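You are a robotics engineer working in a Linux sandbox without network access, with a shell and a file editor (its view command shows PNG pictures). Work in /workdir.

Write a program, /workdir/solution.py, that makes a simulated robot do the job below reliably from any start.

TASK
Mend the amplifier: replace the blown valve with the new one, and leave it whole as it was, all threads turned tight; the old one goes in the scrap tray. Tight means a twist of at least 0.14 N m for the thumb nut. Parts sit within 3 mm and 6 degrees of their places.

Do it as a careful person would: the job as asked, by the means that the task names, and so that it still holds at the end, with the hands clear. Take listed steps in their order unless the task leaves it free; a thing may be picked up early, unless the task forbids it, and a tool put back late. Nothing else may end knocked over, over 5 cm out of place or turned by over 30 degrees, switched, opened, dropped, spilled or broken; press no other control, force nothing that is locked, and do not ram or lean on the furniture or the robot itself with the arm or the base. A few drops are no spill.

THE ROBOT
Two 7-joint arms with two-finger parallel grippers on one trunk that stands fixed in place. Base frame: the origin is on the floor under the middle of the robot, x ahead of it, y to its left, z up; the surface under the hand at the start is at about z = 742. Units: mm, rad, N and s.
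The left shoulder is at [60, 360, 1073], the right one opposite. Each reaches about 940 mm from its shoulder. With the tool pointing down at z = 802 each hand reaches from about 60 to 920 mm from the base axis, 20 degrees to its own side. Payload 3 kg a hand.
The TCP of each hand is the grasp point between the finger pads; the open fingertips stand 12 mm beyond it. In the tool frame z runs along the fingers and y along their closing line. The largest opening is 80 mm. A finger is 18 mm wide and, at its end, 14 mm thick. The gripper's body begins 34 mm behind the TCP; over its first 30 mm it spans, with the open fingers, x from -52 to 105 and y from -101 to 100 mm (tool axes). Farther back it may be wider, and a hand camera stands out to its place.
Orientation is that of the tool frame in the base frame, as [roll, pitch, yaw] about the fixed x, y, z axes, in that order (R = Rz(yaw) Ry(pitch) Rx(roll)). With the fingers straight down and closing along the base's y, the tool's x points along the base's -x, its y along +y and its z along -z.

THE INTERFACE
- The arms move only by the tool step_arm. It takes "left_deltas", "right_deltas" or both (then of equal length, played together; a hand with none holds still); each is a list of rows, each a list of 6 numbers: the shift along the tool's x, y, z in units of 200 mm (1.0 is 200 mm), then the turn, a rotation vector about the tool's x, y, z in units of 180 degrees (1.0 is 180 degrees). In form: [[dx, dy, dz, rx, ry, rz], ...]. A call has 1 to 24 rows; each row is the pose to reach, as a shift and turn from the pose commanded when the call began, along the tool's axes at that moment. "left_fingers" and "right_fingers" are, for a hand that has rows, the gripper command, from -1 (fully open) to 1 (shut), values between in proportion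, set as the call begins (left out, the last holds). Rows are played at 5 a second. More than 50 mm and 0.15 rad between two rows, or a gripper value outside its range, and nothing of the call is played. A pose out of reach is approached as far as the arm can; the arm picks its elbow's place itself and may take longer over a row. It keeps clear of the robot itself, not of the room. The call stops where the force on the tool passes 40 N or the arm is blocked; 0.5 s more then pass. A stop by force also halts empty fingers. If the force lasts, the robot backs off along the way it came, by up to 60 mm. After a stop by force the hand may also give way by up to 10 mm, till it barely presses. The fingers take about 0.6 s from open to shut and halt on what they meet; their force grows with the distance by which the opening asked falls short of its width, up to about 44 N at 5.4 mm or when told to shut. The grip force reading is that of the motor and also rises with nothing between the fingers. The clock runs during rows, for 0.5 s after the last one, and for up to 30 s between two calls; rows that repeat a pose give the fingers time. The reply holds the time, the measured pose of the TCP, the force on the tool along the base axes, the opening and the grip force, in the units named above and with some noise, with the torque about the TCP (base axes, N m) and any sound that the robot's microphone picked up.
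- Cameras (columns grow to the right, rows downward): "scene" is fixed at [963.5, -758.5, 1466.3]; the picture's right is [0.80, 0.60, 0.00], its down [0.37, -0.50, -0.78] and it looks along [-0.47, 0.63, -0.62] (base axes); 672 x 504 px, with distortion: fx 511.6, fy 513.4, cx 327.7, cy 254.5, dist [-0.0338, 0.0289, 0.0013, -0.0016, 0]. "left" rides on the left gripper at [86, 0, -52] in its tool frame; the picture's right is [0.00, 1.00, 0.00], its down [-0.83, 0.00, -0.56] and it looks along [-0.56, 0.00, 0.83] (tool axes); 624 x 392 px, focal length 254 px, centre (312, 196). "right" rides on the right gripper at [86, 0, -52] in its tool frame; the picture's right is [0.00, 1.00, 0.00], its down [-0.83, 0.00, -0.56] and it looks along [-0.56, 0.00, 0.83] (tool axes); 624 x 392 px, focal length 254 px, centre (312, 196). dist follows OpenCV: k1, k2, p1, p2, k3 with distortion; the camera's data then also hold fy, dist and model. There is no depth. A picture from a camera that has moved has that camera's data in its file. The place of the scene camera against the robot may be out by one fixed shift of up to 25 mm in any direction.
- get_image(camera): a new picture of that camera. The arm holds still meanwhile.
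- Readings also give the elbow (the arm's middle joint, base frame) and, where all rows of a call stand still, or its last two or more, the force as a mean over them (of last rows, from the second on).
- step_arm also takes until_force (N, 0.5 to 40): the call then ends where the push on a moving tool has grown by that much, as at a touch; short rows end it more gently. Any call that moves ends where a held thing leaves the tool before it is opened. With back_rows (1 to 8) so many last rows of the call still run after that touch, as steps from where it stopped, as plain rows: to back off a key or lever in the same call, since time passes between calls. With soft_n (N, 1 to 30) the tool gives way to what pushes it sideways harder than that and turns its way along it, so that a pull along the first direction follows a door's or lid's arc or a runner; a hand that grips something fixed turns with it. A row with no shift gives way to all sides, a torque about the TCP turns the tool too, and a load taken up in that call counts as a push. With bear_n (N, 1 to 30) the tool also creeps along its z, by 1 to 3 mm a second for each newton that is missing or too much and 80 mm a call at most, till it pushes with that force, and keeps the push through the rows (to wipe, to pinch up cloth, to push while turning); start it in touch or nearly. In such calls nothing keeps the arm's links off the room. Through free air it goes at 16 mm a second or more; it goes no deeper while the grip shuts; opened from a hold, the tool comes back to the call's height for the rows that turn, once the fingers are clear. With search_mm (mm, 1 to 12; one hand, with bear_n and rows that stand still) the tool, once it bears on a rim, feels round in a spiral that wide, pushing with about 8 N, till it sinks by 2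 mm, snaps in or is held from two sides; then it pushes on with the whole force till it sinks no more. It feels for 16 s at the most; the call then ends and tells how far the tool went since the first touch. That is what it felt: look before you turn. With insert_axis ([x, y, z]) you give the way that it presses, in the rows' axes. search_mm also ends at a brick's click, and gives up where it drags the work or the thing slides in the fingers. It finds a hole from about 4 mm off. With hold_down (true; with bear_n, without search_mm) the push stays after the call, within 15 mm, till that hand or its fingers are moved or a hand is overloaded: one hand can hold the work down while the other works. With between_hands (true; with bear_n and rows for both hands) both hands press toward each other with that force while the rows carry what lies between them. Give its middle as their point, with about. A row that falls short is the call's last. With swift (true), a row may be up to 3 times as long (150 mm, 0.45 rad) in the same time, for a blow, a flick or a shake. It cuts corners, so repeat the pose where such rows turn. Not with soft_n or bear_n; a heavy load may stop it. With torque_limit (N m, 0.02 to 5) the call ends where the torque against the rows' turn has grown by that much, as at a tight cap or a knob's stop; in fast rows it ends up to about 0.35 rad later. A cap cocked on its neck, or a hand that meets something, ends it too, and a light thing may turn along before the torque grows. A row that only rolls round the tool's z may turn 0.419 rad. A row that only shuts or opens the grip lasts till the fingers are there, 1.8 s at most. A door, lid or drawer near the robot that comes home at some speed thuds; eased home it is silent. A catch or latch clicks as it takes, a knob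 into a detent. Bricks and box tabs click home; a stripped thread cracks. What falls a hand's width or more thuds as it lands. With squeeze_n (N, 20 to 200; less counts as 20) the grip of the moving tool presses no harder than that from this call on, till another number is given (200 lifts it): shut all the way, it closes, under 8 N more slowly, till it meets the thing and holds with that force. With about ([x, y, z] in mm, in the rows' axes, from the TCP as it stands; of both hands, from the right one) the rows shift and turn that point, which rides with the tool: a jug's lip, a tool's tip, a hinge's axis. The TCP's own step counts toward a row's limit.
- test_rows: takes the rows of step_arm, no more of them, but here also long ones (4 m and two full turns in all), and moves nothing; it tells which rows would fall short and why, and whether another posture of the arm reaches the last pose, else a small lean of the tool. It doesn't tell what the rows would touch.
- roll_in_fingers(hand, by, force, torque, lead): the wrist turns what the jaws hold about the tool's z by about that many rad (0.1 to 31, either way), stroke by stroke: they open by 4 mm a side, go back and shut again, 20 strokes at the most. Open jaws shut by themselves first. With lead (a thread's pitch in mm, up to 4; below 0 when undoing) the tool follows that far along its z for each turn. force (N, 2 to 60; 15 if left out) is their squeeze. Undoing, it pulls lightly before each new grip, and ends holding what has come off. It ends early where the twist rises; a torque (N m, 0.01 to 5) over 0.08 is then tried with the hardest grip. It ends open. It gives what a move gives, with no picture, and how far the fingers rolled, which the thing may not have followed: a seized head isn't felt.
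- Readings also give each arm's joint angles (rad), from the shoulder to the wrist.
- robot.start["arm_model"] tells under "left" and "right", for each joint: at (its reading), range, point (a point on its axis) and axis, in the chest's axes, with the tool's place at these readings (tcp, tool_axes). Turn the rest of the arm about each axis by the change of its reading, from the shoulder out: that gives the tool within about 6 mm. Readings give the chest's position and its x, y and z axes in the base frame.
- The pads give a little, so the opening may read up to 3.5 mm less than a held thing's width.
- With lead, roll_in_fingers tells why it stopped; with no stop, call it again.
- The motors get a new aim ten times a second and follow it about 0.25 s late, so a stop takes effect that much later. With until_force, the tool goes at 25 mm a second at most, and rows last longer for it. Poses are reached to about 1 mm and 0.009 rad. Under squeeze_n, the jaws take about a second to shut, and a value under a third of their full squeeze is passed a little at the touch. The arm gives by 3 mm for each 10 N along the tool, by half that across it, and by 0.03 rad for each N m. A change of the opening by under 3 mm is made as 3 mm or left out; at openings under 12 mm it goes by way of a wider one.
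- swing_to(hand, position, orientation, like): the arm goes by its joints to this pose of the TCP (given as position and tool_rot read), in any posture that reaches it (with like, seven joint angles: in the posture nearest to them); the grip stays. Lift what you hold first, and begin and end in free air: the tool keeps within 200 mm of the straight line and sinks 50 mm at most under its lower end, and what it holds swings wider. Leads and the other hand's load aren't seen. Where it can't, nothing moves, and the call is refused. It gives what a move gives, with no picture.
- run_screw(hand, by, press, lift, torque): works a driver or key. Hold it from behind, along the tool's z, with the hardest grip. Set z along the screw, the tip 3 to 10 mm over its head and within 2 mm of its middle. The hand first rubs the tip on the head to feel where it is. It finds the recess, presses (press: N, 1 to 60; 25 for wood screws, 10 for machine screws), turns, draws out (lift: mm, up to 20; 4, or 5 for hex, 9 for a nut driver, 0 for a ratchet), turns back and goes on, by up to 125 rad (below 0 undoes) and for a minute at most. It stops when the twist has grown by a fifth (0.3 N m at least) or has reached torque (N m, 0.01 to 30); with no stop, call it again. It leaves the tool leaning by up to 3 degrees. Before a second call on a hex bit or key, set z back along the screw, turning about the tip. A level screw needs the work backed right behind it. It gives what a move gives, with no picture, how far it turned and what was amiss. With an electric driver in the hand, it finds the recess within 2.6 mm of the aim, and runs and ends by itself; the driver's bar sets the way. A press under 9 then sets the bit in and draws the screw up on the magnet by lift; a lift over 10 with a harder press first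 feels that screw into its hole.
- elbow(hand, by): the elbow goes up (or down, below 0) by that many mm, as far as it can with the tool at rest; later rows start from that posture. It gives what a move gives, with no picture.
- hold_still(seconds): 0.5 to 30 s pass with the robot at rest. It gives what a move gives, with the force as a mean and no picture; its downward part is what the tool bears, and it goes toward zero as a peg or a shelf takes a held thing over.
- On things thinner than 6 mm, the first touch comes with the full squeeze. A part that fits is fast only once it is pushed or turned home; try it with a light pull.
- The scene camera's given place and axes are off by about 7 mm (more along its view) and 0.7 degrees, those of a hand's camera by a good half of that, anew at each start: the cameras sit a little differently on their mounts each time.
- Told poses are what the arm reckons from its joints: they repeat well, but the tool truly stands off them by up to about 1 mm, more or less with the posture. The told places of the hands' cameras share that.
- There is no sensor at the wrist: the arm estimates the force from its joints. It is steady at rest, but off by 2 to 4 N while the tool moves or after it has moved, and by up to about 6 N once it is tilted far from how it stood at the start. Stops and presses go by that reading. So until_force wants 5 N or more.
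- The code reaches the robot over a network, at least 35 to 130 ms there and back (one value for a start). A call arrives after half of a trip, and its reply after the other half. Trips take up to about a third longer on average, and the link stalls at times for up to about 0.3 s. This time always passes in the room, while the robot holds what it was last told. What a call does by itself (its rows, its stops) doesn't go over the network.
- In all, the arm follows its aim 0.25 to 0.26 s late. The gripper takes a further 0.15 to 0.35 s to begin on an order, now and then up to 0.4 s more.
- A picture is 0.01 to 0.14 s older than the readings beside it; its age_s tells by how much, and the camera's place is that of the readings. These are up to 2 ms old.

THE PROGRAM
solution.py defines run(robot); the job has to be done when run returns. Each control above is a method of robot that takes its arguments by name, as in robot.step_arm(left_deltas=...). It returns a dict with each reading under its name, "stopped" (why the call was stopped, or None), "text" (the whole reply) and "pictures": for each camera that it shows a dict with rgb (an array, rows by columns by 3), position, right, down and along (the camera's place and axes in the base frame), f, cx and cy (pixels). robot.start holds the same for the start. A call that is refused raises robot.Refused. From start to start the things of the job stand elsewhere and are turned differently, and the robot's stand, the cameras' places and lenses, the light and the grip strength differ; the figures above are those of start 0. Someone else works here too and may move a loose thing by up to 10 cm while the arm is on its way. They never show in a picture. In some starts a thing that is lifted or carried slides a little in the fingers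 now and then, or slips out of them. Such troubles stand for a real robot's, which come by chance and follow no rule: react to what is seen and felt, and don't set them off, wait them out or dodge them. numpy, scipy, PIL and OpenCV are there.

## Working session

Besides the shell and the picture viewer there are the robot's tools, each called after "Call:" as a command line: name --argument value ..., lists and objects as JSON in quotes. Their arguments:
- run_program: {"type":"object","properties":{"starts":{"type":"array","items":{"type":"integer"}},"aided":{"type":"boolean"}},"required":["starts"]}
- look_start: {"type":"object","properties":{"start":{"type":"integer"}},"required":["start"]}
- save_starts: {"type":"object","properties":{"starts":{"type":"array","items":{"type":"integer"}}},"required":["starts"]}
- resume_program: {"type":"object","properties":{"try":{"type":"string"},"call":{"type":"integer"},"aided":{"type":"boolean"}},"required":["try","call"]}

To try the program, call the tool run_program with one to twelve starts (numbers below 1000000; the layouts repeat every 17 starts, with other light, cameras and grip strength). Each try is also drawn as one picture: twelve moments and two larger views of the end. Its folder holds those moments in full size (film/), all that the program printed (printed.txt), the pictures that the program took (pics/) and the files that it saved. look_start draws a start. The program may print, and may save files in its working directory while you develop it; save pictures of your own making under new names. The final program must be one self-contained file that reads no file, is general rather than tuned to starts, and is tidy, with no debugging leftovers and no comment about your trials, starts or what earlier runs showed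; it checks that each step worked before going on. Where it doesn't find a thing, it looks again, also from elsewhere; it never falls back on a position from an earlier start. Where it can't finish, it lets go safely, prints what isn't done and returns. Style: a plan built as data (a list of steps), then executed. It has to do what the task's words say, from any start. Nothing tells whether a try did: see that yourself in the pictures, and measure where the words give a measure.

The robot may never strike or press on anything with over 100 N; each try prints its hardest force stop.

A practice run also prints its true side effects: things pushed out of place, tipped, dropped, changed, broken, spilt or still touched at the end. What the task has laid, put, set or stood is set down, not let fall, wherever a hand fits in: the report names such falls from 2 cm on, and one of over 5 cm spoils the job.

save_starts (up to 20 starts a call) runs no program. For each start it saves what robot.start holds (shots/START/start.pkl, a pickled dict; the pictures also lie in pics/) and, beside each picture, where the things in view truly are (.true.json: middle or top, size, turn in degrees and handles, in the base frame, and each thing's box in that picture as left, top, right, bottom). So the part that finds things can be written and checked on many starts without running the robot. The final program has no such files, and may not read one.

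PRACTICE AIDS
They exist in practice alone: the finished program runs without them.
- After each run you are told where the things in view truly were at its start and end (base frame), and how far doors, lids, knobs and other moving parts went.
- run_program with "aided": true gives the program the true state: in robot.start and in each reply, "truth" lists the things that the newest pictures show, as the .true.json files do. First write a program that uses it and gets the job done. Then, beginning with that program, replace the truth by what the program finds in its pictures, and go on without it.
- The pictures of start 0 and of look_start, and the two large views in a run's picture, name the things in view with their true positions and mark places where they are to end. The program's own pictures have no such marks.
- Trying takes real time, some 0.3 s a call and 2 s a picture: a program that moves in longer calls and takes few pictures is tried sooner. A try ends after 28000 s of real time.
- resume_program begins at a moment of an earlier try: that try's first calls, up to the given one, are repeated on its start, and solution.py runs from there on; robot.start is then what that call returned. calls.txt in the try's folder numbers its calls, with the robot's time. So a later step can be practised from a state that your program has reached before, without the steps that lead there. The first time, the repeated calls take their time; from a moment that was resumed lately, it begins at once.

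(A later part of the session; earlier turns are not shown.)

```bash
cd /workdir && cat src/dbg.py src/dbg_watch.py dev/lg.sh dev/L.py dev/ed.py dev/x1.py; ls runs | tail -20
```

```text
# ---------------------------------------------------------------- development logging only
import pickle, traceback, base64, zlib, functools
np.set_printoptions(precision=1, suppress=True, linewidth=220)
LOG = open('log.txt', 'w', buffering=1)
_print = print
def print(*a, **k):
    _print(*a, **k, file=LOG)
    if str(a[0]).startswith(('Stopped', 'The amp', 'Trouble')): _print(str(a[0])[:120])
class Spy:
    def __init__(s, robot):
        s.r, s.start, s.Refused, s.calls, s.pics, s.truth, s.clock = robot, robot.start, robot.Refused, 0, 0, {}, 0
        s.note(robot.start)
    def note(s, o):
        for name in {t['name'] for t in o.get('truth', [])}:
            s.truth[name] = [t for t in o['truth'] if t['name'] == name and 'centre' in t]
        s.fresh = {t['name'] for t in o.get('truth', [])}
    def __getattr__(s, name):
        f = getattr(s.r, name)
        def call(**k):
            o = f(**k); s.calls += 1; s.clock = o.get('clock', s.clock)
            if name == 'get_image':
                s.pics += 1; s.note(o)
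                pickle.dump(dict(o, pictures={c: dict(p, rgb=None) for c, p in o['pictures'].items()}), open(f'm{s.pics:03d}.pkl', 'wb'))
            for l in o['text'].split('\n'):
                if 'heard' in l: print(f'      [{s.calls}] {l}')
            if o.get('stopped') and 'as much as was asked' not in o['stopped']: print(f'      [{s.calls}] STOP', o['stopped'][:200])
            extra = [l for l in o['text'].split('\n') if any(w in l for w in ('short', 'slid', 'slip', 'left the', 'reach'))]
            if extra and not o.get('stopped'): print(f'      [{s.calls}] NOTE', ' | '.join(extra)[:300])
            return o
        return call
def TT(name, near=None):
    ts = SPY.truth.get(name, [])
    if near is not None and ts: ts = [min(ts, key=lambda t: norm(np.array(t['centre']) - near))]
    return [(t['centre'], t['yaw'], t['tilt']) for t in ts] if name in SPY.fresh else '-'
def fmt(v):
    if isinstance(v, Place): return f'<{v.point} {math.degrees(v.yaw):.1f}>'
    if isinstance(v, (tuple, list)): return '(' + ', '.join(fmt(x) for x in v) + ')'
    if isinstance(v, (float, np.floating)): return f'{v:.2f}'
    if isinstance(v, Stripe): return f'<stripe sc {v.score:.2f} roll {math.degrees(getattr(v, "roll", 0)):.1f} ang {math.degrees(v.angle):.0f} aside {v.aside:.1f} along {v.along:.1f} outl {v.outline:.2f}>'
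    if isinstance(v, Arm): return v.name
    return str(v)
def watch(owner, name, say):
    f = owner[name] if isinstance(owner, dict) else getattr(owner, name)
    @functools.wraps(f)
    def g(*a, **k):
        r = f(*a, **k); t = say(r, *a, **k)
        if t: print(f'    [{SPY.calls} p{SPY.pics}] {name}: {t}')
        return r
    if isinstance(owner, dict): owner[name] = g
    else: setattr(owner, name, g)
def st(a): return f'{a.name[0]} {a.measured()[0]} d{a.measured()[0] - a.point} F{a.reading("force")} w{a.reading("grip_width")}/{a.reading("finger_force")}'
G = globals()
exec(open('/workdir/src/dbg_watch.py').read()) if False else None
#WATCH
def state(job):
    d = dict(job.__dict__)
    for h in ('left', 'right'): d[h] = {k: v for k, v in d[h].__dict__.items() if k not in ('robot', 'reply')}
    for k, v in list(d.items()):
        if isinstance(v, Arm): d[k] = ('ARM', v.name)
    return d
_run = run
def run(robot):
    global SPY
    SPY = Spy(robot); pickle.dump({k: v for k, v in robot.start.items() if k != 'pictures'}, open('start.pkl', 'wb'))
    for i, (name, step, *args) in enumerate(PLAN):
        def wrapped(job, *a, step=step, name=name, i=i):
            print(f'{i} {name} (call {SPY.calls}, pic {SPY.pics}, t {SPY.clock})')
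            try: return step(job, *a)
            except Exception as e:
                print('   !!', type(e).__name__, e, '|', ' < '.join(f'{f.name}:{f.lineno}' for f in traceback.extract_tb(e.__traceback__)[::-1][:6]))
                for arm in (job.left, job.right): print('     ', st(arm), arm.reading('joint angles'))
                for c in ('scene', 'left', 'right'): SPY.get_image(camera=c)
                print('      truth', {n: [(t['centre'], t['yaw'], t['tilt']) for t in SPY.truth.get(n, [])] for n in ('thumb nut', 'valve cage', 'new valve', 'blown valve', 'scrap tray')})
                raise
        PLAN[i] = (name, wrapped, *args)
    _run(SPY)
watch(G, 'fit_amp', lambda r, si, *a: f'{fmt(r[0])} rms {r[2]:.2f} n {[len(p) for _, p in si]} truth {TT("valve cage")}')
watch(Job, 'survey', lambda r, j: f'arm {j.arm.name} amp {fmt(j.amp)} tray {fmt(j.tray)} valve {fmt(j.valve)} pads {j.left.pads.score:.2f} {j.right.pads.score:.2f}')
watch(Landmarks, 'follow', lambda r, *a: f'{fmt(r)} truth {TT("valve amplifier")} cage {TT("valve cage")} nuts {TT("thumb nut")} new {TT("new valve")}')
watch(Job, 'parking', lambda r, *a: fmt(r))
watch(Arm, 'lower', lambda r, a, *x: f'{r:.1f} {st(a)}')
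watch(Arm, 'feel', lambda r, a, w, *x: f'touched {st(a)}' if r else '')
watch(Arm, 'grip', lambda r, a, w, f: f'{r} {st(a)}' if w != NUT_WIDTH or not r else '')
watch(Thread, 'is_free', lambda r, t: f'{r} {t.top} {st(t.arm)}' if r else '')
watch(Thread, 'release', lambda r, t: f'{r:.2f} {t.top} ff {t.arm.reading("finger_force")}' if t.top[2] < 900.3 else '')
watch(Camera, 'height_over', lambda r, *a: f'{r:.1f} truth {TT("valve cage")}')
watch(Bench, 'hinders', lambda r, *a: str(r))
watch(G, 'fit_nut', lambda r, v, p: f'{fmt(r)} truth {TT("thumb nut", p)}')
watch(G, 'fit_cage', lambda r, v, p: f'{fmt(r)} truth {TT("valve cage")}')
watch(G, 'fit_tray', lambda r, v, p: f'{fmt(r)} truth {TT("scrap tray")}' if r[1] > .5 else '')
watch(G, 'fit_valve', lambda r, v, p: f'{fmt(r)} truth {TT("new valve")} old {TT("blown valve")}' if r[1] > .4 else '')
watch(Stripe, '__init__', lambda r, s, *a: f'{fmt(s)} truth {TT("new valve")}')
watch(Job, 'stripe_in', lambda r, *a: fmt(r) if r else '')
#!/bin/bash
# lg.sh RUN pattern : grep the logs of a run
for d in $(ls -d /workdir/runs/$1_start* | sort -V); do echo "== $(basename $d)"; grep -E "$2" $d/log.txt | sed -e 's/ cage \[.*//' | cut -c1-${3:-210}; done
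import glob,pickle,json,sys,os,re
for f in sorted(glob.glob('/workdir/src/[a-z]_*.py')): exec(compile(open(f).read(),f,'exec'))
from ds import sheet,T
from PIL import Image
np.set_printoptions(precision=2,suppress=True,linewidth=200)
def rd(run,s): return glob.glob(f'/workdir/runs/{int(run):03d}_start{s}')[0]
def pic(run,s,k):
    d=rd(run,s); o=pickle.load(open(f'{d}/m{k:03d}.pkl','rb')); (c,p),=o['pictures'].items()
    fs=sorted(f for f in glob.glob(d+'/pics/*.png') if not os.path.basename(f).startswith('000_'))
    p['rgb']=np.array(Image.open(fs[k-1]).convert('RGB')); assert c in fs[k-1]; return p,o
def npics(run,s): return len(glob.glob(rd(run,s)+'/m*.pkl'))
def show(items,cols=3,scale=.8,gam=.8):
    sheet([255*(pic(*i)[0]['rgb']/255.)**gam for i in items],cols,scale=scale,names=items)
if __name__=='__main__':
    show([tuple(int(x) for x in a.split(':')) for a in sys.argv[3:]],int(sys.argv[1]),float(sys.argv[2]))
def pads_of(run,s,h):
    d=rd(run,s); j=json.load(open(f'{d}/pics/000_{h}.json')); j={k:(np.array(v) if isinstance(v,list) else v) for k,v in j.items()}
    j['rgb']=np.array(Image.open(f'{d}/pics/000_{h}.png').convert('RGB'))
    st=pickle.load(open(d+'/start.pkl','rb')) if os.path.exists(d+'/start.pkl') else __import__('ds').start(s)
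    p=np.array(st[h+'_position']); R=Rotation.from_euler('xyz',st[h+'_tool_rot']).as_matrix()
    return PadFit(dict(j,position=(j['position']-p)@R,right=j['right']@R,down=j['down']@R,along=j['along']@R))
def sub(p,pairs):
    s=open(p).read()
    for a,b in pairs:
        assert s.count(a)==1,(a,s.count(a))
        s=s.replace(a,b)
    open(p,'w').write(s)
def between(p,a,b,new):
    s=open(p).read(); i=s.index(a); j=s.index(b,i+1) if b else len(s)
    open(p,'w').write(s[:i]+new+s[j:])
def run(robot):
    global SPY
    SPY = Spy(robot); Arm.fit_pads = lambda s, p: type('P', (), dict(fix=np.zeros(6)))
    SPY.start = dict(robot.start, pictures=dict(left=None, right=None))
    if 'arm_model' not in SPY.start: SPY.start['arm_model'] = {h: dict(point=[[0,0,0],[60,360*s,0]], range=[[-3.648,2.077]]*7) for h,s in (('left',1),('right',-1))}
    a = Arm(SPY, 'left')
    for k in range(8):
        a.look(); _print(st(a), TT('thumb nut', a.point))
        try: a.shift(Z*2)
        except Trouble as e: _print(e)
017_start16
017_start2
017_start3
017_start4
017_start5
017_start6
017_start7
018_start0
019_start0
019_start10
019_start12
019_start13
019_start14
019_start15
019_start16
019_start19
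019_start3
019_start5
019_start8
019_start9
```

```bash
cd /workdir && for s in 0 8 14 15; do echo "=========== $s"; grep -n -B8 -A10 '!!' runs/019_start$s/log.txt | cut -c1-330 | head -90; done
```

```text
=========== 0
73-    [526 p26] release: -0.03 [764.9 176.  900.2] ff 0.0
74-    [530 p26] release: 0.38 [764.9 176.1 900. ] ff 0.0
75-    [534 p26] release: 0.33 [764.9 176.1 900. ] ff 0.1
76-    [538 p26] release: 0.28 [765.  176.1 900. ] ff 0.1
77-    [542 p26] release: 0.28 [764.9 176.1 900. ] ff 0.0
78-12 start the far thumb nut (call 544, pic 26, t 902.4)
79-    [550 p27] fit_nut: (<[639.2  45.2 753. ] 0.0>, 0.99) truth [([640.0, 45.0, 746.0], -37.0, 0)]
80-      [557] STOP stopped in row 5 (left hand): the held thing left the tool; the commanded pose is now the measured one
81:   !! Dropped the left hand lost what it held | check_hold:651 < play:641 < rise:688 < fetch_nut:1066 < start_nut:1072 < wrapped:1532
82-      l [637.7  45.7 789.5] d[0. 0. 0.] F[-1.1, -1.0, -1.1] w9.4/0.1 [0.525, 0.693, -0.028, 1.901, -0.244, 0.377, 0.752]
83-      r [ 379.5 -470.2 1100.1] d[-0.5 -0.2  0.1] F[-1.1, 0.2, 0.3] w50.4/0.1 [0.047, -0.733, -0.328, 2.627, -0.229, 1.229, -0.124]
84-      truth {'thumb nut': [([765.0, 176.0, 893.0], -52.0, 0), ([640.0, 45.0, 746.0], -37.0, 0)], 'valve cage': [([797.0, 123.0, 856.0], -59.0, 0)], 'new valve': [([796.0, 123.0, 842.0], -59.0, 0)], 'blown valve': [([527.0, -463.0, 769.0], 24.0, 92)], 'scrap tray': []}
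85-Trouble while I tried to start the far thumb nut: the left hand lost what it held.
86-12 start the far thumb nut (call 563, pic 30, t 924.2)
87-    [569 p31] follow: <[795.7 122.5   0. ] -59.8> truth [([764.0, 164.0, 817.0], -59.0, 0)] cage [([797.0, 123.0, 856.0], -59.0, 0)] nuts [([765.0, 176.0, 893.0], -52.0, 0), ([640.0, 45.0, 746.0], -37.0, 0)] new [([796.0, 123.0, 842.0], -59.0, 0)]
88-    [569 p31] fit_nut: (<[826.9  68.9 901.5] 0.0>, 0.00) truth [([765.0, 176.0, 893.0], -52.0, 0)]
89-    [573 p32] fit_nut: (<[972.9 279.2 755. ] 0.0>, 0.30) truth [([765.0, 176.0, 893.0], -52.0, 0)]
90-    [573 p32] fit_nut: (<[973.  279.2 755. ] 0.0>, 0.30) truth [([765.0, 176.0, 893.0], -52.0, 0)]
91-    [573 p32] fit_nut: (<[1000.7  298.1  755. ] 0.0>, 0.00) truth [([765.0, 176.0, 893.0], -52.0, 0)]
=========== 8
43-    [329 p16] fit_valve: (<[ 491.8 -308.   763. ] 134.0>, 0.79) truth [([489.0, -305.0, 765.0], -145.0, 92)] old [([600.0, -146.0, 763.0], -6.0, 92)]
44-    [329 p16] fit_valve: (<[ 362.5 -458.4  763. ] 256.0>, 0.42) truth [([489.0, -305.0, 765.0], -145.0, 92)] old [([600.0, -146.0, 763.0], -6.0, 92)]
45-    [333 p17] fit_valve: (<[ 490.7 -306.2  765.7] 132.0>, 0.80) truth [([489.0, -305.0, 765.0], -145.0, 92)] old [([600.0, -146.0, 763.0], -6.0, 92)]
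46-    [333 p17] hinders: False
47-    [333 p17] hinders: False
48-    [342 p17] grip: True r [ 504.  -320.6  768.3] d[-0.2  0.  -0.2] F[-0.7, -1.7, 1.0] w30.4/27.3
49-      [344] heard: thud
50-      [344] STOP stopped in row 4 (right hand): the held thing left the tool; the commanded pose is now the measured one
51:   !! Dropped the right hand lost what it held | check_hold:651 < play:641 < move:666 < travel:711 < come_to_meeting:1195 < hand_over:1207
52-      l [ 500.5  249.1 1029.7] d[ 0.5  1.6 -0.3] F[1.4, -2.7, 3.8] w50.4/0.0 [0.316, 0.147, -0.565, 2.423, 1.407, 1.768, -1.004]
53-      r [ 503.9 -321.5  932.3] d[0. 0. 0.] F[-0.9, 0.1, -0.4] w1.8/0.1 [0.513, -0.087, -0.428, 2.574, -0.103, 0.634, -2.131]
54-      truth {'thumb nut': [([650.0, 19.0, 746.0], -107.0, 0), ([649.0, 91.0, 746.0], -33.0, 0)], 'valve cage': [([576.0, 208.0, 788.0], -16.0, 0)], 'new valve': [([577.0, -475.0, 758.0], -128.0, 92)], 'blown valve': [([600.0, -146.0, 763.0], -6.0, 92)], 'scrap tray': [([575.0, -144.0, 759.0], -95.0, 6)]}
55-Trouble while I tried to fit the new valve: the right hand lost what it held.
56-8 fit the new valve (call 350, pic 20, t 608.3)
57-    [355 p21] fit_valve: (<[ 578.1 -486.7  763. ] 32.0>, 0.87) truth [([584.0, -487.0, 758.0], 122.0, 92)] old [([600.0, -146.0, 763.0], -6.0, 92)]
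58-    [355 p21] fit_valve: (<[ 578.1 -486.7  763. ] 32.0>, 0.87) truth [([584.0, -487.0, 758.0], 122.0, 92)] old [([600.0, -146.0, 763.0], -6.0, 92)]
59-    [355 p21] fit_valve: (<[ 362.2 -458.6  763. ] 256.0>, 0.44) truth [([584.0, -487.0, 758.0], 122.0, 92)] old [([600.0, -146.0, 763.0], -6.0, 92)]
60-    [359 p22] fit_valve: (<[ 584.6 -486.4  757.7] 30.0>, 0.80) truth [([584.0, -487.0, 758.0], 122.0, 92)] old [([600.0, -146.0, 763.0], -6.0, 92)]
61-    [359 p22] hinders: False
=========== 14
6-1 measure the amplifier (call 14, pic 4, t 16.7)
7-    [29 p8] fit_amp: <[750.7 -72.2   0. ] -94.2> rms 0.32 n [10, 12, 12] truth [([750.0, -73.0, 856.0], -94.0, 0)]
8-    [34 p9] follow: <[750.5 -71.9   0. ] -94.2> truth [([747.0, -21.0, 817.0], -94.0, 0)] cage [([750.0, -73.0, 856.0], -94.0, 0)] nuts [([755.0, -11.0, 893.0], -94.0, 0), ([746.0, -135.0, 893.0], -94.0, 0)] new [([371.0, -578.0, 765.0], -114.0, 92)]
9-2 unscrew the far thumb nut (call 34, pic 9, t 39.4)
10-    [38 p10] follow: <[750.6 -72.2   0. ] -94.2> truth [([747.0, -21.0, 817.0], -94.0, 0)] cage [([750.0, -73.0, 856.0], -94.0, 0)] nuts [([755.0, -11.0, 893.0], -94.0, 0), ([746.0, -135.0, 893.0], -94.0, 0)] new [([371.0, -578.0, 765.0], -114.0, 92)]
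11-    [116 p10] is_free: True [754.9 -10.4 906.2] r [754.5 -10.1 912. ] d[-0.5  0.3 -0.2] F[0.3, -1.0, -0.2] w20.5/20.5
12-3 put the far thumb nut aside (call 116, pic 10, t 179.5)
13-      [117] STOP stopped in row 5 (right hand): the held thing left the tool; the commanded pose is now the measured one
14:   !! Dropped the right hand lost what it held | check_hold:651 < play:641 < rise:688 < park_nut:1024 < wrapped:1532
15-      l [ 379.9  469.1 1100.1] d[-0.1 -0.9  0.1] F[-1.0, -1.5, -1.0] w80.0/0.0 [0.005, -0.721, -0.288, 2.627, -0.202, 1.222, -0.143]
16-      r [755.3 -10.3 950.2] d[0. 0. 0.] F[-0.6, -0.9, 0.4] w14.9/0.3 [0.243, 0.944, 0.408, 0.986, -0.349, 1.267, -1.175]
17-      truth {'thumb nut': [([491.0, 44.0, 754.0], 64.0, 123), ([746.0, -135.0, 893.0], -94.0, 0)], 'valve cage': [([750.0, -73.0, 856.0], -94.0, 0)], 'new valve': [([371.0, -578.0, 765.0], -114.0, 92)], 'blown valve': [([750.0, -73.0, 842.0], -94.0, 0)], 'scrap tray': []}
18-Trouble while I tried to put the far thumb nut aside: the right hand lost what it held.
19-3 put the far thumb nut aside (call 123, pic 13, t 186.1)
20-    [128 p14] follow: <[750.9 -72.    0. ] -94.1> truth [([747.0, -21.0, 817.0], -94.0, 0)] cage [([750.0, -73.0, 856.0], -94.0, 0)] nuts [([431.0, 28.0, 750.0], -157.0, 90), ([746.0, -135.0, 893.0], -94.0, 0)] new [([371.0, -578.0, 765.0], -114.0, 92)]
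21-    [128 p14] fit_nut: (<[755.1 -10.3 901.5] 0.0>, 0.00) truth [([746.0, -135.0, 893.0], -94.0, 0)]
22-    [131 p15] fit_nut: (<[ 856.4 -233.   755. ] 0.0>, 0.00) truth [([746.0, -135.0, 893.0], -94.0, 0)]
23-    [131 p15] fit_nut: (<[ 856.  -232.7  755. ] 0.0>, 0.00) truth [([746.0, -135.0, 893.0], -94.0, 0)]
24-    [131 p15] fit_nut: (<[ 870.9 -249.7  755. ] 0.0>, 0.00) truth [([746.0, -135.0, 893.0], -94.0, 0)]
--
31-    [136 p16] fit_nut: (<[ 844.  -284.8  750.5] 0.0>, 0.00) truth [([746.0, -135.0, 893.0], -94.0, 0)]
32-    [140 p17] fit_nut: (<[837.1 -94.5 755. ] 0.0>, 0.85) truth [([746.0, -135.0, 893.0], -94.0, 0)]
33-    [140 p17] fit_nut: (<[ 822.7 -111.3  750.5] 0.0>, 0.00) truth [([746.0, -135.0, 893.0], -94.0, 0)]
34-    [140 p17] fit_nut: (<[834.7 -75.3 750.5] 0.0>, 0.00) truth [([746.0, -135.0, 893.0], -94.0, 0)]
35-    [140 p17] fit_nut: (<[ 619.2 -153.4  755. ] 0.0>, 0.00) truth [([746.0, -135.0, 893.0], -94.0, 0)]
36-    [140 p17] fit_nut: (<[855.7 -84.3 750.5] 0.0>, 0.00) truth [([746.0, -135.0, 893.0], -94.0, 0)]
37-      [142] NOTE right hand out of reach, approached as far as the arm can: row 5 (row 5: the arm is stretched; short by 22.0 mm and 0.0 rad)
38-    [144 p18] fit_nut: (<[ 841.6 -107.   748.5] 0.0>, 0.00) truth [([746.0, -135.0, 893.0], -94.0, 0)]
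39:   !! Trouble the thumb nut is not where it was | fetch_nut:1060 < park_nut:1023 < wrapped:1532
40-      l [ 379.5  470.1 1099.9] d[-0.5  0.1 -0.1] F[-0.8, 0.7, 0.4] w80.0/0.0 [0.003, -0.721, -0.29, 2.628, -0.202, 1.222, -0.147]
41-      r [824.  -99.  865.5] d[-13.1  -4.5  65. ] F[0.4, -1.0, -0.5] w40.0/0.0 [0.3, 1.314, 0.103, 0.473, -0.103, 1.358, 0.019]
42-      truth {'thumb nut': [([431.0, 28.0, 750.0], -157.0, 90), ([746.0, -135.0, 893.0], -94.0, 0)], 'valve cage': [([750.0, -73.0, 856.0], -94.0, 0)], 'new valve': [([371.0, -578.0, 765.0], -114.0, 92)], 'blown valve': [([750.0, -73.0, 842.0], -94.0, 0)], 'scrap tray': [([542.0, -398.0, 762.0], 39.0, 0)]}
43-Trouble while I tried to put the far thumb nut aside: the thumb nut is not where it was.
44-3 put the far thumb nut aside (call 150, pic 21, t 213.7)
45-    [156 p22] follow: <[750.8 -72.1   0. ] -94.1> truth [([747.0, -21.0, 817.0], -94.0, 0)] cage [([750.0, -73.0, 856.0], -94.0, 0)] nuts [([431.0, 28.0, 750.0], -157.0, 90), ([746.0, -135.0, 893.0], -94.0, 0)] new [([371.0, -578.0, 765.0], -114.0, 92)]
46-    [156 p22] fit_nut: (<[755.4 -10.1 901.5] 0.0>, 0.00) truth [([746.0, -135.0, 893.0], -94.0, 0)]
47-    [159 p23] fit_nut: (<[ 840.4 -154.6  755. ] 0.0>, 0.91) truth [([746.0, -135.0, 893.0], -94.0, 0)]
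48-    [159 p23] fit_nut: (<[ 858.  -157.7  750.5] 0.0>, 0.00) truth [([746.0, -135.0, 893.0], -94.0, 0)]
49-    [159 p23] fit_nut: (<[ 822.  -139.7  750.5] 0.0>, 0.00) truth [([746.0, -135.0, 893.0], -94.0, 0)]
50-    [159 p23] fit_nut: (<[ 849.  -136.7  750.5] 0.0>, 0.00) truth [([746.0, -135.0, 893.0], -94.0, 0)]
51-    [159 p23] fit_nut: (<[ 840.  -175.7  750.5] 0.0>, 0.00) truth [([746.0, -135.0, 893.0], -94.0, 0)]
52-    [163 p24] fit_nut: (<[ 840.4 -154.6  748.5] 0.0>, 0.00) truth [([746.0, -135.0, 893.0], -94.0, 0)]
53:   !! Trouble the thumb nut is not where it was | fetch_nut:1060 < park_nut:1023 < wrapped:1532
54-      l [ 379.6  469.4 1100. ] d[-0.4 -0.6  0. ] F[-1.2, -0.6, 0.9] w80.0/0.0 [0.003, -0.723, -0.288, 2.628, -0.201, 1.222, -0.145]
55-      r [ 827.3 -159.4  865.5] d[-13.1  -4.8  65. ] F[-0.3, -1.9, 0.9] w38.8/0.0 [0.236, 1.098, 0.037, 0.867, -0.033, 1.178, 0.012]
56-      truth {'thumb nut': [([431.0, 28.0, 750.0], -157.0, 90), ([746.0, -135.0, 893.0], -94.0, 0)], 'valve cage': [([750.0, -73.0, 856.0], -94.0, 0)], 'new valve': [([371.0, -578.0, 765.0], -114.0, 92)], 'blown valve': [([750.0, -73.0, 842.0], -94.0, 0)], 'scrap tray': [([542.0, -398.0, 762.0], 39.0, 0)]}
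57-Trouble while I tried to put the far thumb nut aside: the thumb nut is not where it was.
58-3 put the far thumb nut aside (call 169, pic 27, t 233.7)
59-    [175 p28] follow: <[750.7 -72.2   0. ] -94.4> truth [([747.0, -21.0, 817.0], -94.0, 0)] cage [([750.0, -73.0, 856.0], -94.0, 0)] nuts [([431.0, 28.0, 750.0], -157.0, 90), ([746.0, -135.0, 893.0], -94.0, 0)] new [([371.0, -578.0, 765.0], -114.0, 92)]
60-    [175 p28] fit_nut: (<[755.2 -10.2 901.5] 0.0>, 0.00) truth [([746.0, -135.0, 893.0], -94.0, 0)]
61-    [178 p29] fit_nut: (<[ 841.  -116.3  755. ] 0.0>, 0.90) truth [([746.0, -135.0, 893.0], -94.0, 0)]
62-    [178 p29] fit_nut: (<[ 841.  -116.3  755. ] 0.0>, 0.90) truth [([746.0, -135.0, 893.0], -94.0, 0)]
63-    [178 p29] fit_nut: (<[ 818.3 -121.3  750.5] 0.0>, 0.00) truth [([746.0, -135.0, 893.0], -94.0, 0)]
64-    [178 p29] fit_nut: (<[ 827.3 -100.3  750.5] 0.0>, 0.00) truth [([746.0, -135.0, 893.0], -94.0, 0)]
65-    [178 p29] fit_nut: (<[ 860.3 -124.3  750.5] 0.0>, 0.00) truth [([746.0, -135.0, 893.0], -94.0, 0)]
66-    [181 p30] fit_nut: (<[ 841.  -116.3  748.5] 0.0>, 0.00) truth [([746.0, -135.0, 893.0], -94.0, 0)]
67:   !! Trouble the thumb nut is not where it was | fetch_nut:1060 < park_nut:1023 < wrapped:1532
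68-      l [ 379.6  469.4 1100. ] d[-0.4 -0.6  0. ] F[-1.7, 0.0, -0.5] w80.0/0.1 [0.003, -0.723, -0.288, 2.628, -0.201, 1.222, -0.145]
69-      r [ 828.  -121.   865.7] d[-13.   -4.7  65.2] F[-0.4, -0.7, -0.6] w40.0/0.1 [0.281, 1.208, 0.049, 0.665, -0.044, 1.267, 0.01]
70-      truth {'thumb nut': [([431.0, 28.0, 750.0], -157.0, 90), ([746.0, -135.0, 893.0], -94.0, 0)], 'valve cage': [([750.0, -73.0, 856.0], -94.0, 0)], 'new valve': [([371.0, -578.0, 765.0], -114.0, 92)], 'blown valve': [([750.0, -73.0, 842.0], -94.0, 0)], 'scrap tray': [([542.0, -398.0, 762.0], 39.0, 0)]}
71-Trouble while I tried to put the far thumb nut aside: the thumb nut is not where it was.
72-Stopped. Not done: put the far thumb nut aside; unscrew the near thumb nut; put the near thumb nut aside; put the cage aside; lay the blown valve in the scrap tray; fit the new valve; put the cage back; start the near thumb nut; screw the near thumb nut tight; start the far thumb nut; screw the far thumb nut tight; take the h
=========== 15
9-    [31 p9] follow: <[731.4 199.5   0. ] -86.2> truth [([722.0, 250.0, 817.0], -87.0, 0)] cage [([732.0, 199.0, 856.0], -87.0, 0)] nuts [([728.0, 261.0, 893.0], -87.0, 0), ([736.0, 137.0, 893.0], -87.0, 0)] new [([457.0, -120.0, 765.0], -53.0, 92)]
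10-2 unscrew the far thumb nut (call 31, pic 9, t 33.9)
11-    [35 p10] follow: <[731.4 199.4   0. ] -86.2> truth [([722.0, 250.0, 817.0], -87.0, 0)] cage [([732.0, 199.0, 856.0], -87.0, 0)] nuts [([728.0, 261.0, 893.0], -87.0, 0), ([736.0, 137.0, 893.0], -87.0, 0)] new [([457.0, -120.0, 765.0], -53.0, 92)]
12-    [114 p10] is_free: True [735.5 137.3 906.2] l [735.3 136.5 911.5] d[-0.2 -0.8 -0.7] F[0.0, -1.1, 0.0] w20.5/24.6
13-3 put the far thumb nut aside (call 114, pic 10, t 169.2)
14-    [115 p10] parking: <[567. 306. 740.] -6.1>
15-      [116] heard: thud
16-      [116] STOP stopped in row 2 (left hand): the held thing left the tool; the commanded pose is now the measured one
17:   !! Dropped the left hand lost what it held | check_hold:651 < play:641 < move:666 < travel:711 < set_down:974 < park_nut:1027
18-      l [735.1 136.7 999.4] d[0. 0. 0.] F[-0.1, -1.1, -1.6] w3.5/0.0 [0.368, 0.574, -0.065, 1.431, 0.04, 1.14, 1.29]
19-      r [ 379.7 -469.9 1099.7] d[-0.3  0.1 -0.3] F[0.0, -0.9, 0.9] w79.9/0.1 [-0.08, -0.709, -0.216, 2.632, -0.155, 1.21, -0.19]
20-      truth {'thumb nut': [([728.0, 260.0, 893.0], -87.0, 0), ([824.0, 199.0, 756.0], -4.0, 85)], 'valve cage': [([732.0, 199.0, 856.0], -87.0, 0)], 'new valve': [([457.0, -120.0, 765.0], -53.0, 92)], 'blown valve': [([732.0, 199.0, 842.0], -87.0, 0)], 'scrap tray': [([513.0, -221.0, 762.0], -175.0, 0)]}
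21-Trouble while I tried to put the far thumb nut aside: the left hand lost what it held.
22-3 put the far thumb nut aside (call 122, pic 13, t 175.6)
23-    [127 p14] follow: <[731.1 199.1   0. ] -86.3> truth [([722.0, 250.0, 817.0], -87.0, 0)] cage [([732.0, 199.0, 856.0], -87.0, 0)] nuts [([728.0, 260.0, 893.0], -87.0, 0), ([941.0, 267.0, 750.0], 24.0, 90)] new [([457.0, -120.0, 765.0], -53.0, 92)]
24-    [127 p14] fit_nut: (<[735.6 137.5 901.5] 0.0>, 0.00) truth [([728.0, 260.0, 893.0], -87.0, 0)]
25-    [130 p15] fit_nut: (<[824.1 367.9 755. ] 0.0>, 0.00) truth [([941.0, 267.0, 750.0], 24.0, 90)]
26-    [130 p15] fit_nut: (<[832.3 391.4 750.5] 0.0>, 0.00) truth [([941.0, 267.0, 750.0], 24.0, 90)]
27-    [130 p15] fit_nut: (<[823.4 367.6 755. ] 0.0>, 0.00) truth [([941.0, 267.0, 750.0], 24.0, 90)]
--
37-    [139 p17] fit_nut: (<[937.7 273.1 755. ] 0.0>, 0.00) truth [([941.0, 267.0, 750.0], 24.0, 90)]
38-    [139 p17] fit_nut: (<[ 993.3 -427.9  755. ] 0.0>, 0.00) truth [([941.0, 267.0, 750.0], 24.0, 90)]
39-    [139 p17] fit_nut: (<[ 996.1 -345.7  750.5] 0.0>, 0.00) truth [([941.0, 267.0, 750.0], 24.0, 90)]
40-    [143 p18] fit_nut: (<[909.9 353.1 755. ] 0.0>, 0.00) truth [([941.0, 267.0, 750.0], 24.0, 90)]
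41-    [143 p18] fit_nut: (<[854.8 321.8 755. ] 0.0>, 0.00) truth [([941.0, 267.0, 750.0], 24.0, 90)]
42-    [143 p18] fit_nut: (<[868.  139.9 755. ] 0.0>, 0.00) truth [([941.0, 267.0, 750.0], 24.0, 90)]
43-    [143 p18] fit_nut: (<[829.  311.  750.5] 0.0>, 0.00) truth [([941.0, 267.0, 750.0], 24.0, 90)]
44-    [143 p18] fit_nut: (<[914.1 355.  755. ] 0.0>, 0.00) truth [([941.0, 267.0, 750.0], 24.0, 90)]
45:   !! Trouble I cannot find the thumb nut | find_nut:1045 < fetch_nut:1054 < park_nut:1023 < wrapped:1532
46-      l [ 535.2  137.1 1059.6] d[-0.3 -0.2 -0.4] F[-0.7, -0.4, 0.4] w40.0/0.0 [0.305, -0.056, 0.131, 2.164, 0.01, 1.031, 0.431]
47-      r [ 379.5 -470.  1099.7] d[-0.5  0.  -0.3] F[0.1, 0.7, 0.6] w79.9/0.1 [-0.08, -0.709, -0.218, 2.63, -0.152, 1.211, -0.194]
48-      truth {'thumb nut': [([728.0, 260.0, 893.0], -87.0, 0), ([941.0, 267.0, 750.0], 24.0, 90)], 'valve cage': [([732.0, 199.0, 856.0], -87.0, 0)], 'new valve': [([457.0, -120.0, 765.0], -53.0, 92)], 'blown valve': [([732.0, 199.0, 842.0], -87.0, 0)], 'scrap tray': []}
49-Trouble while I tried to put the far thumb nut aside: I cannot find the thumb nut.
50-3 put the far thumb nut aside (call 148, pic 21, t 199.2)
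51-    [153 p22] follow: <[731.3 199.1   0. ] -86.3> truth [([722.0, 250.0, 817.0], -87.0, 0)] cage [([732.0, 199.0, 856.0], -87.0, 0)] nuts [([728.0, 260.0, 893.0], -87.0, 0), ([941.0, 267.0, 750.0], 24.0, 90)] new [([457.0, -120.0, 765.0], -53.0, 92)]
52-    [153 p22] fit_nut: (<[735.1 137.3 901.5] 0.0>, 0.00) truth [([728.0, 260.0, 893.0], -87.0, 0)]
53-    [156 p23] fit_nut: (<[823.8 367.9 755. ] 0.0>, 0.00) truth [([941.0, 267.0, 750.0], 24.0, 90)]
54-    [156 p23] fit_nut: (<[832.9 391.1 750.5] 0.0>, 0.00) truth [([941.0, 267.0, 750.0], 24.0, 90)]
55-    [156 p23] fit_nut: (<[824.1 367.3 755. ] 0.0>, 0.00) truth [([941.0, 267.0, 750.0], 24.0, 90)]
--
65-    [165 p25] fit_nut: (<[ 993.5 -428.8  755. ] 0.0>, 0.00) truth [([941.0, 267.0, 750.0], 24.0, 90)]
66-    [165 p25] fit_nut: (<[ 993.6 -428.8  755. ] 0.0>, 0.00) truth [([941.0, 267.0, 750.0], 24.0, 90)]
67-    [165 p25] fit_nut: (<[ 995.9 -345.6  750.5] 0.0>, 0.00) truth [([941.0, 267.0, 750.0], 24.0, 90)]
68-    [169 p26] fit_nut: (<[914.9 355.7 755. ] 0.0>, 0.00) truth [([941.0, 267.0, 750.0], 24.0, 90)]
69-    [169 p26] fit_nut: (<[855.2 322.  755. ] 0.0>, 0.00) truth [([941.0, 267.0, 750.0], 24.0, 90)]
70-    [169 p26] fit_nut: (<[865.1 144.2 755. ] 0.0>, 0.33) truth [([941.0, 267.0, 750.0], 24.0, 90)]
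71-    [169 p26] fit_nut: (<[824.6 309.2 750.5] 0.0>, 0.00) truth [([941.0, 267.0, 750.0], 24.0, 90)]
72-    [169 p26] fit_nut: (<[889.1 335.5 750.5] 0.0>, 0.00) truth [([941.0, 267.0, 750.0], 24.0, 90)]
73:   !! Trouble I cannot find the thumb nut | find_nut:1045 < fetch_nut:1054 < park_nut:1023 < wrapped:1532
74-      l [ 535.4  137.4 1059.8] d[-0.1  0.1 -0.2] F[0.1, -1.8, -0.1] w40.0/0.0 [0.318, -0.056, 0.117, 2.164, 0.01, 1.031, 0.429]
75-      r [ 379.3 -470.  1099.6] d[-0.7  0.  -0.4] F[0.4, 0.5, 0.7] w79.9/0.1 [-0.08, -0.709, -0.218, 2.63, -0.152, 1.211, -0.195]
76-      truth {'thumb nut': [([728.0, 260.0, 893.0], -87.0, 0), ([941.0, 267.0, 750.0], 24.0, 90)], 'valve cage': [([732.0, 199.0, 856.0], -87.0, 0)], 'new valve': [([457.0, -120.0, 765.0], -53.0, 92)], 'blown valve': [([732.0, 199.0, 842.0], -87.0, 0)], 'scrap tray': []}
77-Trouble while I tried to put the far thumb nut aside: I cannot find the thumb nut.
78-3 put the far thumb nut aside (call 174, pic 29, t 221.5)
79-    [179 p30] follow: <[731.3 199.3   0. ] -86.3> truth [([722.0, 250.0, 817.0], -87.0, 0)] cage [([732.0, 199.0, 856.0], -87.0, 0)] nuts [([728.0, 260.0, 893.0], -87.0, 0), ([941.0, 267.0, 750.0], 24.0, 90)] new [([457.0, -120.0, 765.0], -53.0, 92)]
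80-    [179 p30] fit_nut: (<[735.3 137.2 901.5] 0.0>, 0.00) truth [([728.0, 260.0, 893.0], -87.0, 0)]
81-    [182 p31] fit_nut: (<[824.4 367.  755. ] 0.0>, 0.00) truth [([941.0, 267.0, 750.0], 24.0, 90)]
82-    [182 p31] fit_nut: (<[832.5 390.8 750.5] 0.0>, 0.00) truth [([941.0, 267.0, 750.0], 24.0, 90)]
83-    [182 p31] fit_nut: (<[832.3 390.7 750.5] 0.0>, 0.00) truth [([941.0, 267.0, 750.0], 24.0, 90)]
--
93-    [191 p33] fit_nut: (<[ 993.5 -428.4  755. ] 0.0>, 0.00) truth [([941.0, 267.0, 750.0], 24.0, 90)]
94-    [191 p33] fit_nut: (<[ 993.7 -428.4  755. ] 0.0>, 0.00) truth [([941.0, 267.0, 750.0], 24.0, 90)]
95-    [191 p33] fit_nut: (<[ 993.2 -345.8  750.5] 0.0>, 0.00) truth [([941.0, 267.0, 750.0], 24.0, 90)]
96-    [195 p34] fit_nut: (<[907.4 351.2 755. ] 0.0>, 0.00) truth [([941.0, 267.0, 750.0], 24.0, 90)]
97-    [195 p34] fit_nut: (<[867.4 139.5 755. ] 0.0>, 0.00) truth [([941.0, 267.0, 750.0], 24.0, 90)]
98-    [195 p34] fit_nut: (<[856.  321.9 755. ] 0.0>, 0.00) truth [([941.0, 267.0, 750.0], 24.0, 90)]
99-    [195 p34] fit_nut: (<[823.5 308.2 750.5] 0.0>, 0.00) truth [([941.0, 267.0, 750.0], 24.0, 90)]
100-    [195 p34] fit_nut: (<[925.5 356.2 750.5] 0.0>, 0.00) truth [([941.0, 267.0, 750.0], 24.0, 90)]
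101:   !! Trouble I cannot find the thumb nut | find_nut:1045 < fetch_nut:1054 < park_nut:1023 < wrapped:1532
102-      l [ 535.4  137.6 1059.6] d[-0.1  0.3 -0.4] F[0.0, -1.7, -0.2] w40.0/0.1 [0.328, -0.058, 0.108, 2.168, 0.009, 1.026, 0.431]
103-      r [ 379.5 -469.9 1099.7] d[-0.5  0.1 -0.3] F[1.3, 0.4, 0.5] w79.9/0.1 [-0.08, -0.709, -0.218, 2.63, -0.15, 1.211, -0.195]
104-      truth {'thumb nut': [([728.0, 260.0, 893.0], -87.0, 0), ([941.0, 267.0, 750.0], 24.0, 90)], 'valve cage': [([732.0, 199.0, 856.0], -87.0, 0)], 'new valve': [([457.0, -120.0, 765.0], -53.0, 92)], 'blown valve': [([732.0, 199.0, 842.0], -87.0, 0)], 'scrap tray': []}
105-Trouble while I tried to put the far thumb nut aside: I cannot find the thumb nut.
106-Stopped. Not done: put the far thumb nut aside; unscrew the near thumb nut; put the near thumb nut aside; put the cage aside; lay the blown valve in the scrap tray; fit the new valve; put the cage back; start the near thumb nut; screw the near thumb nut tight; start the far thumb nut; screw the far thumb nut tight; take the 
```

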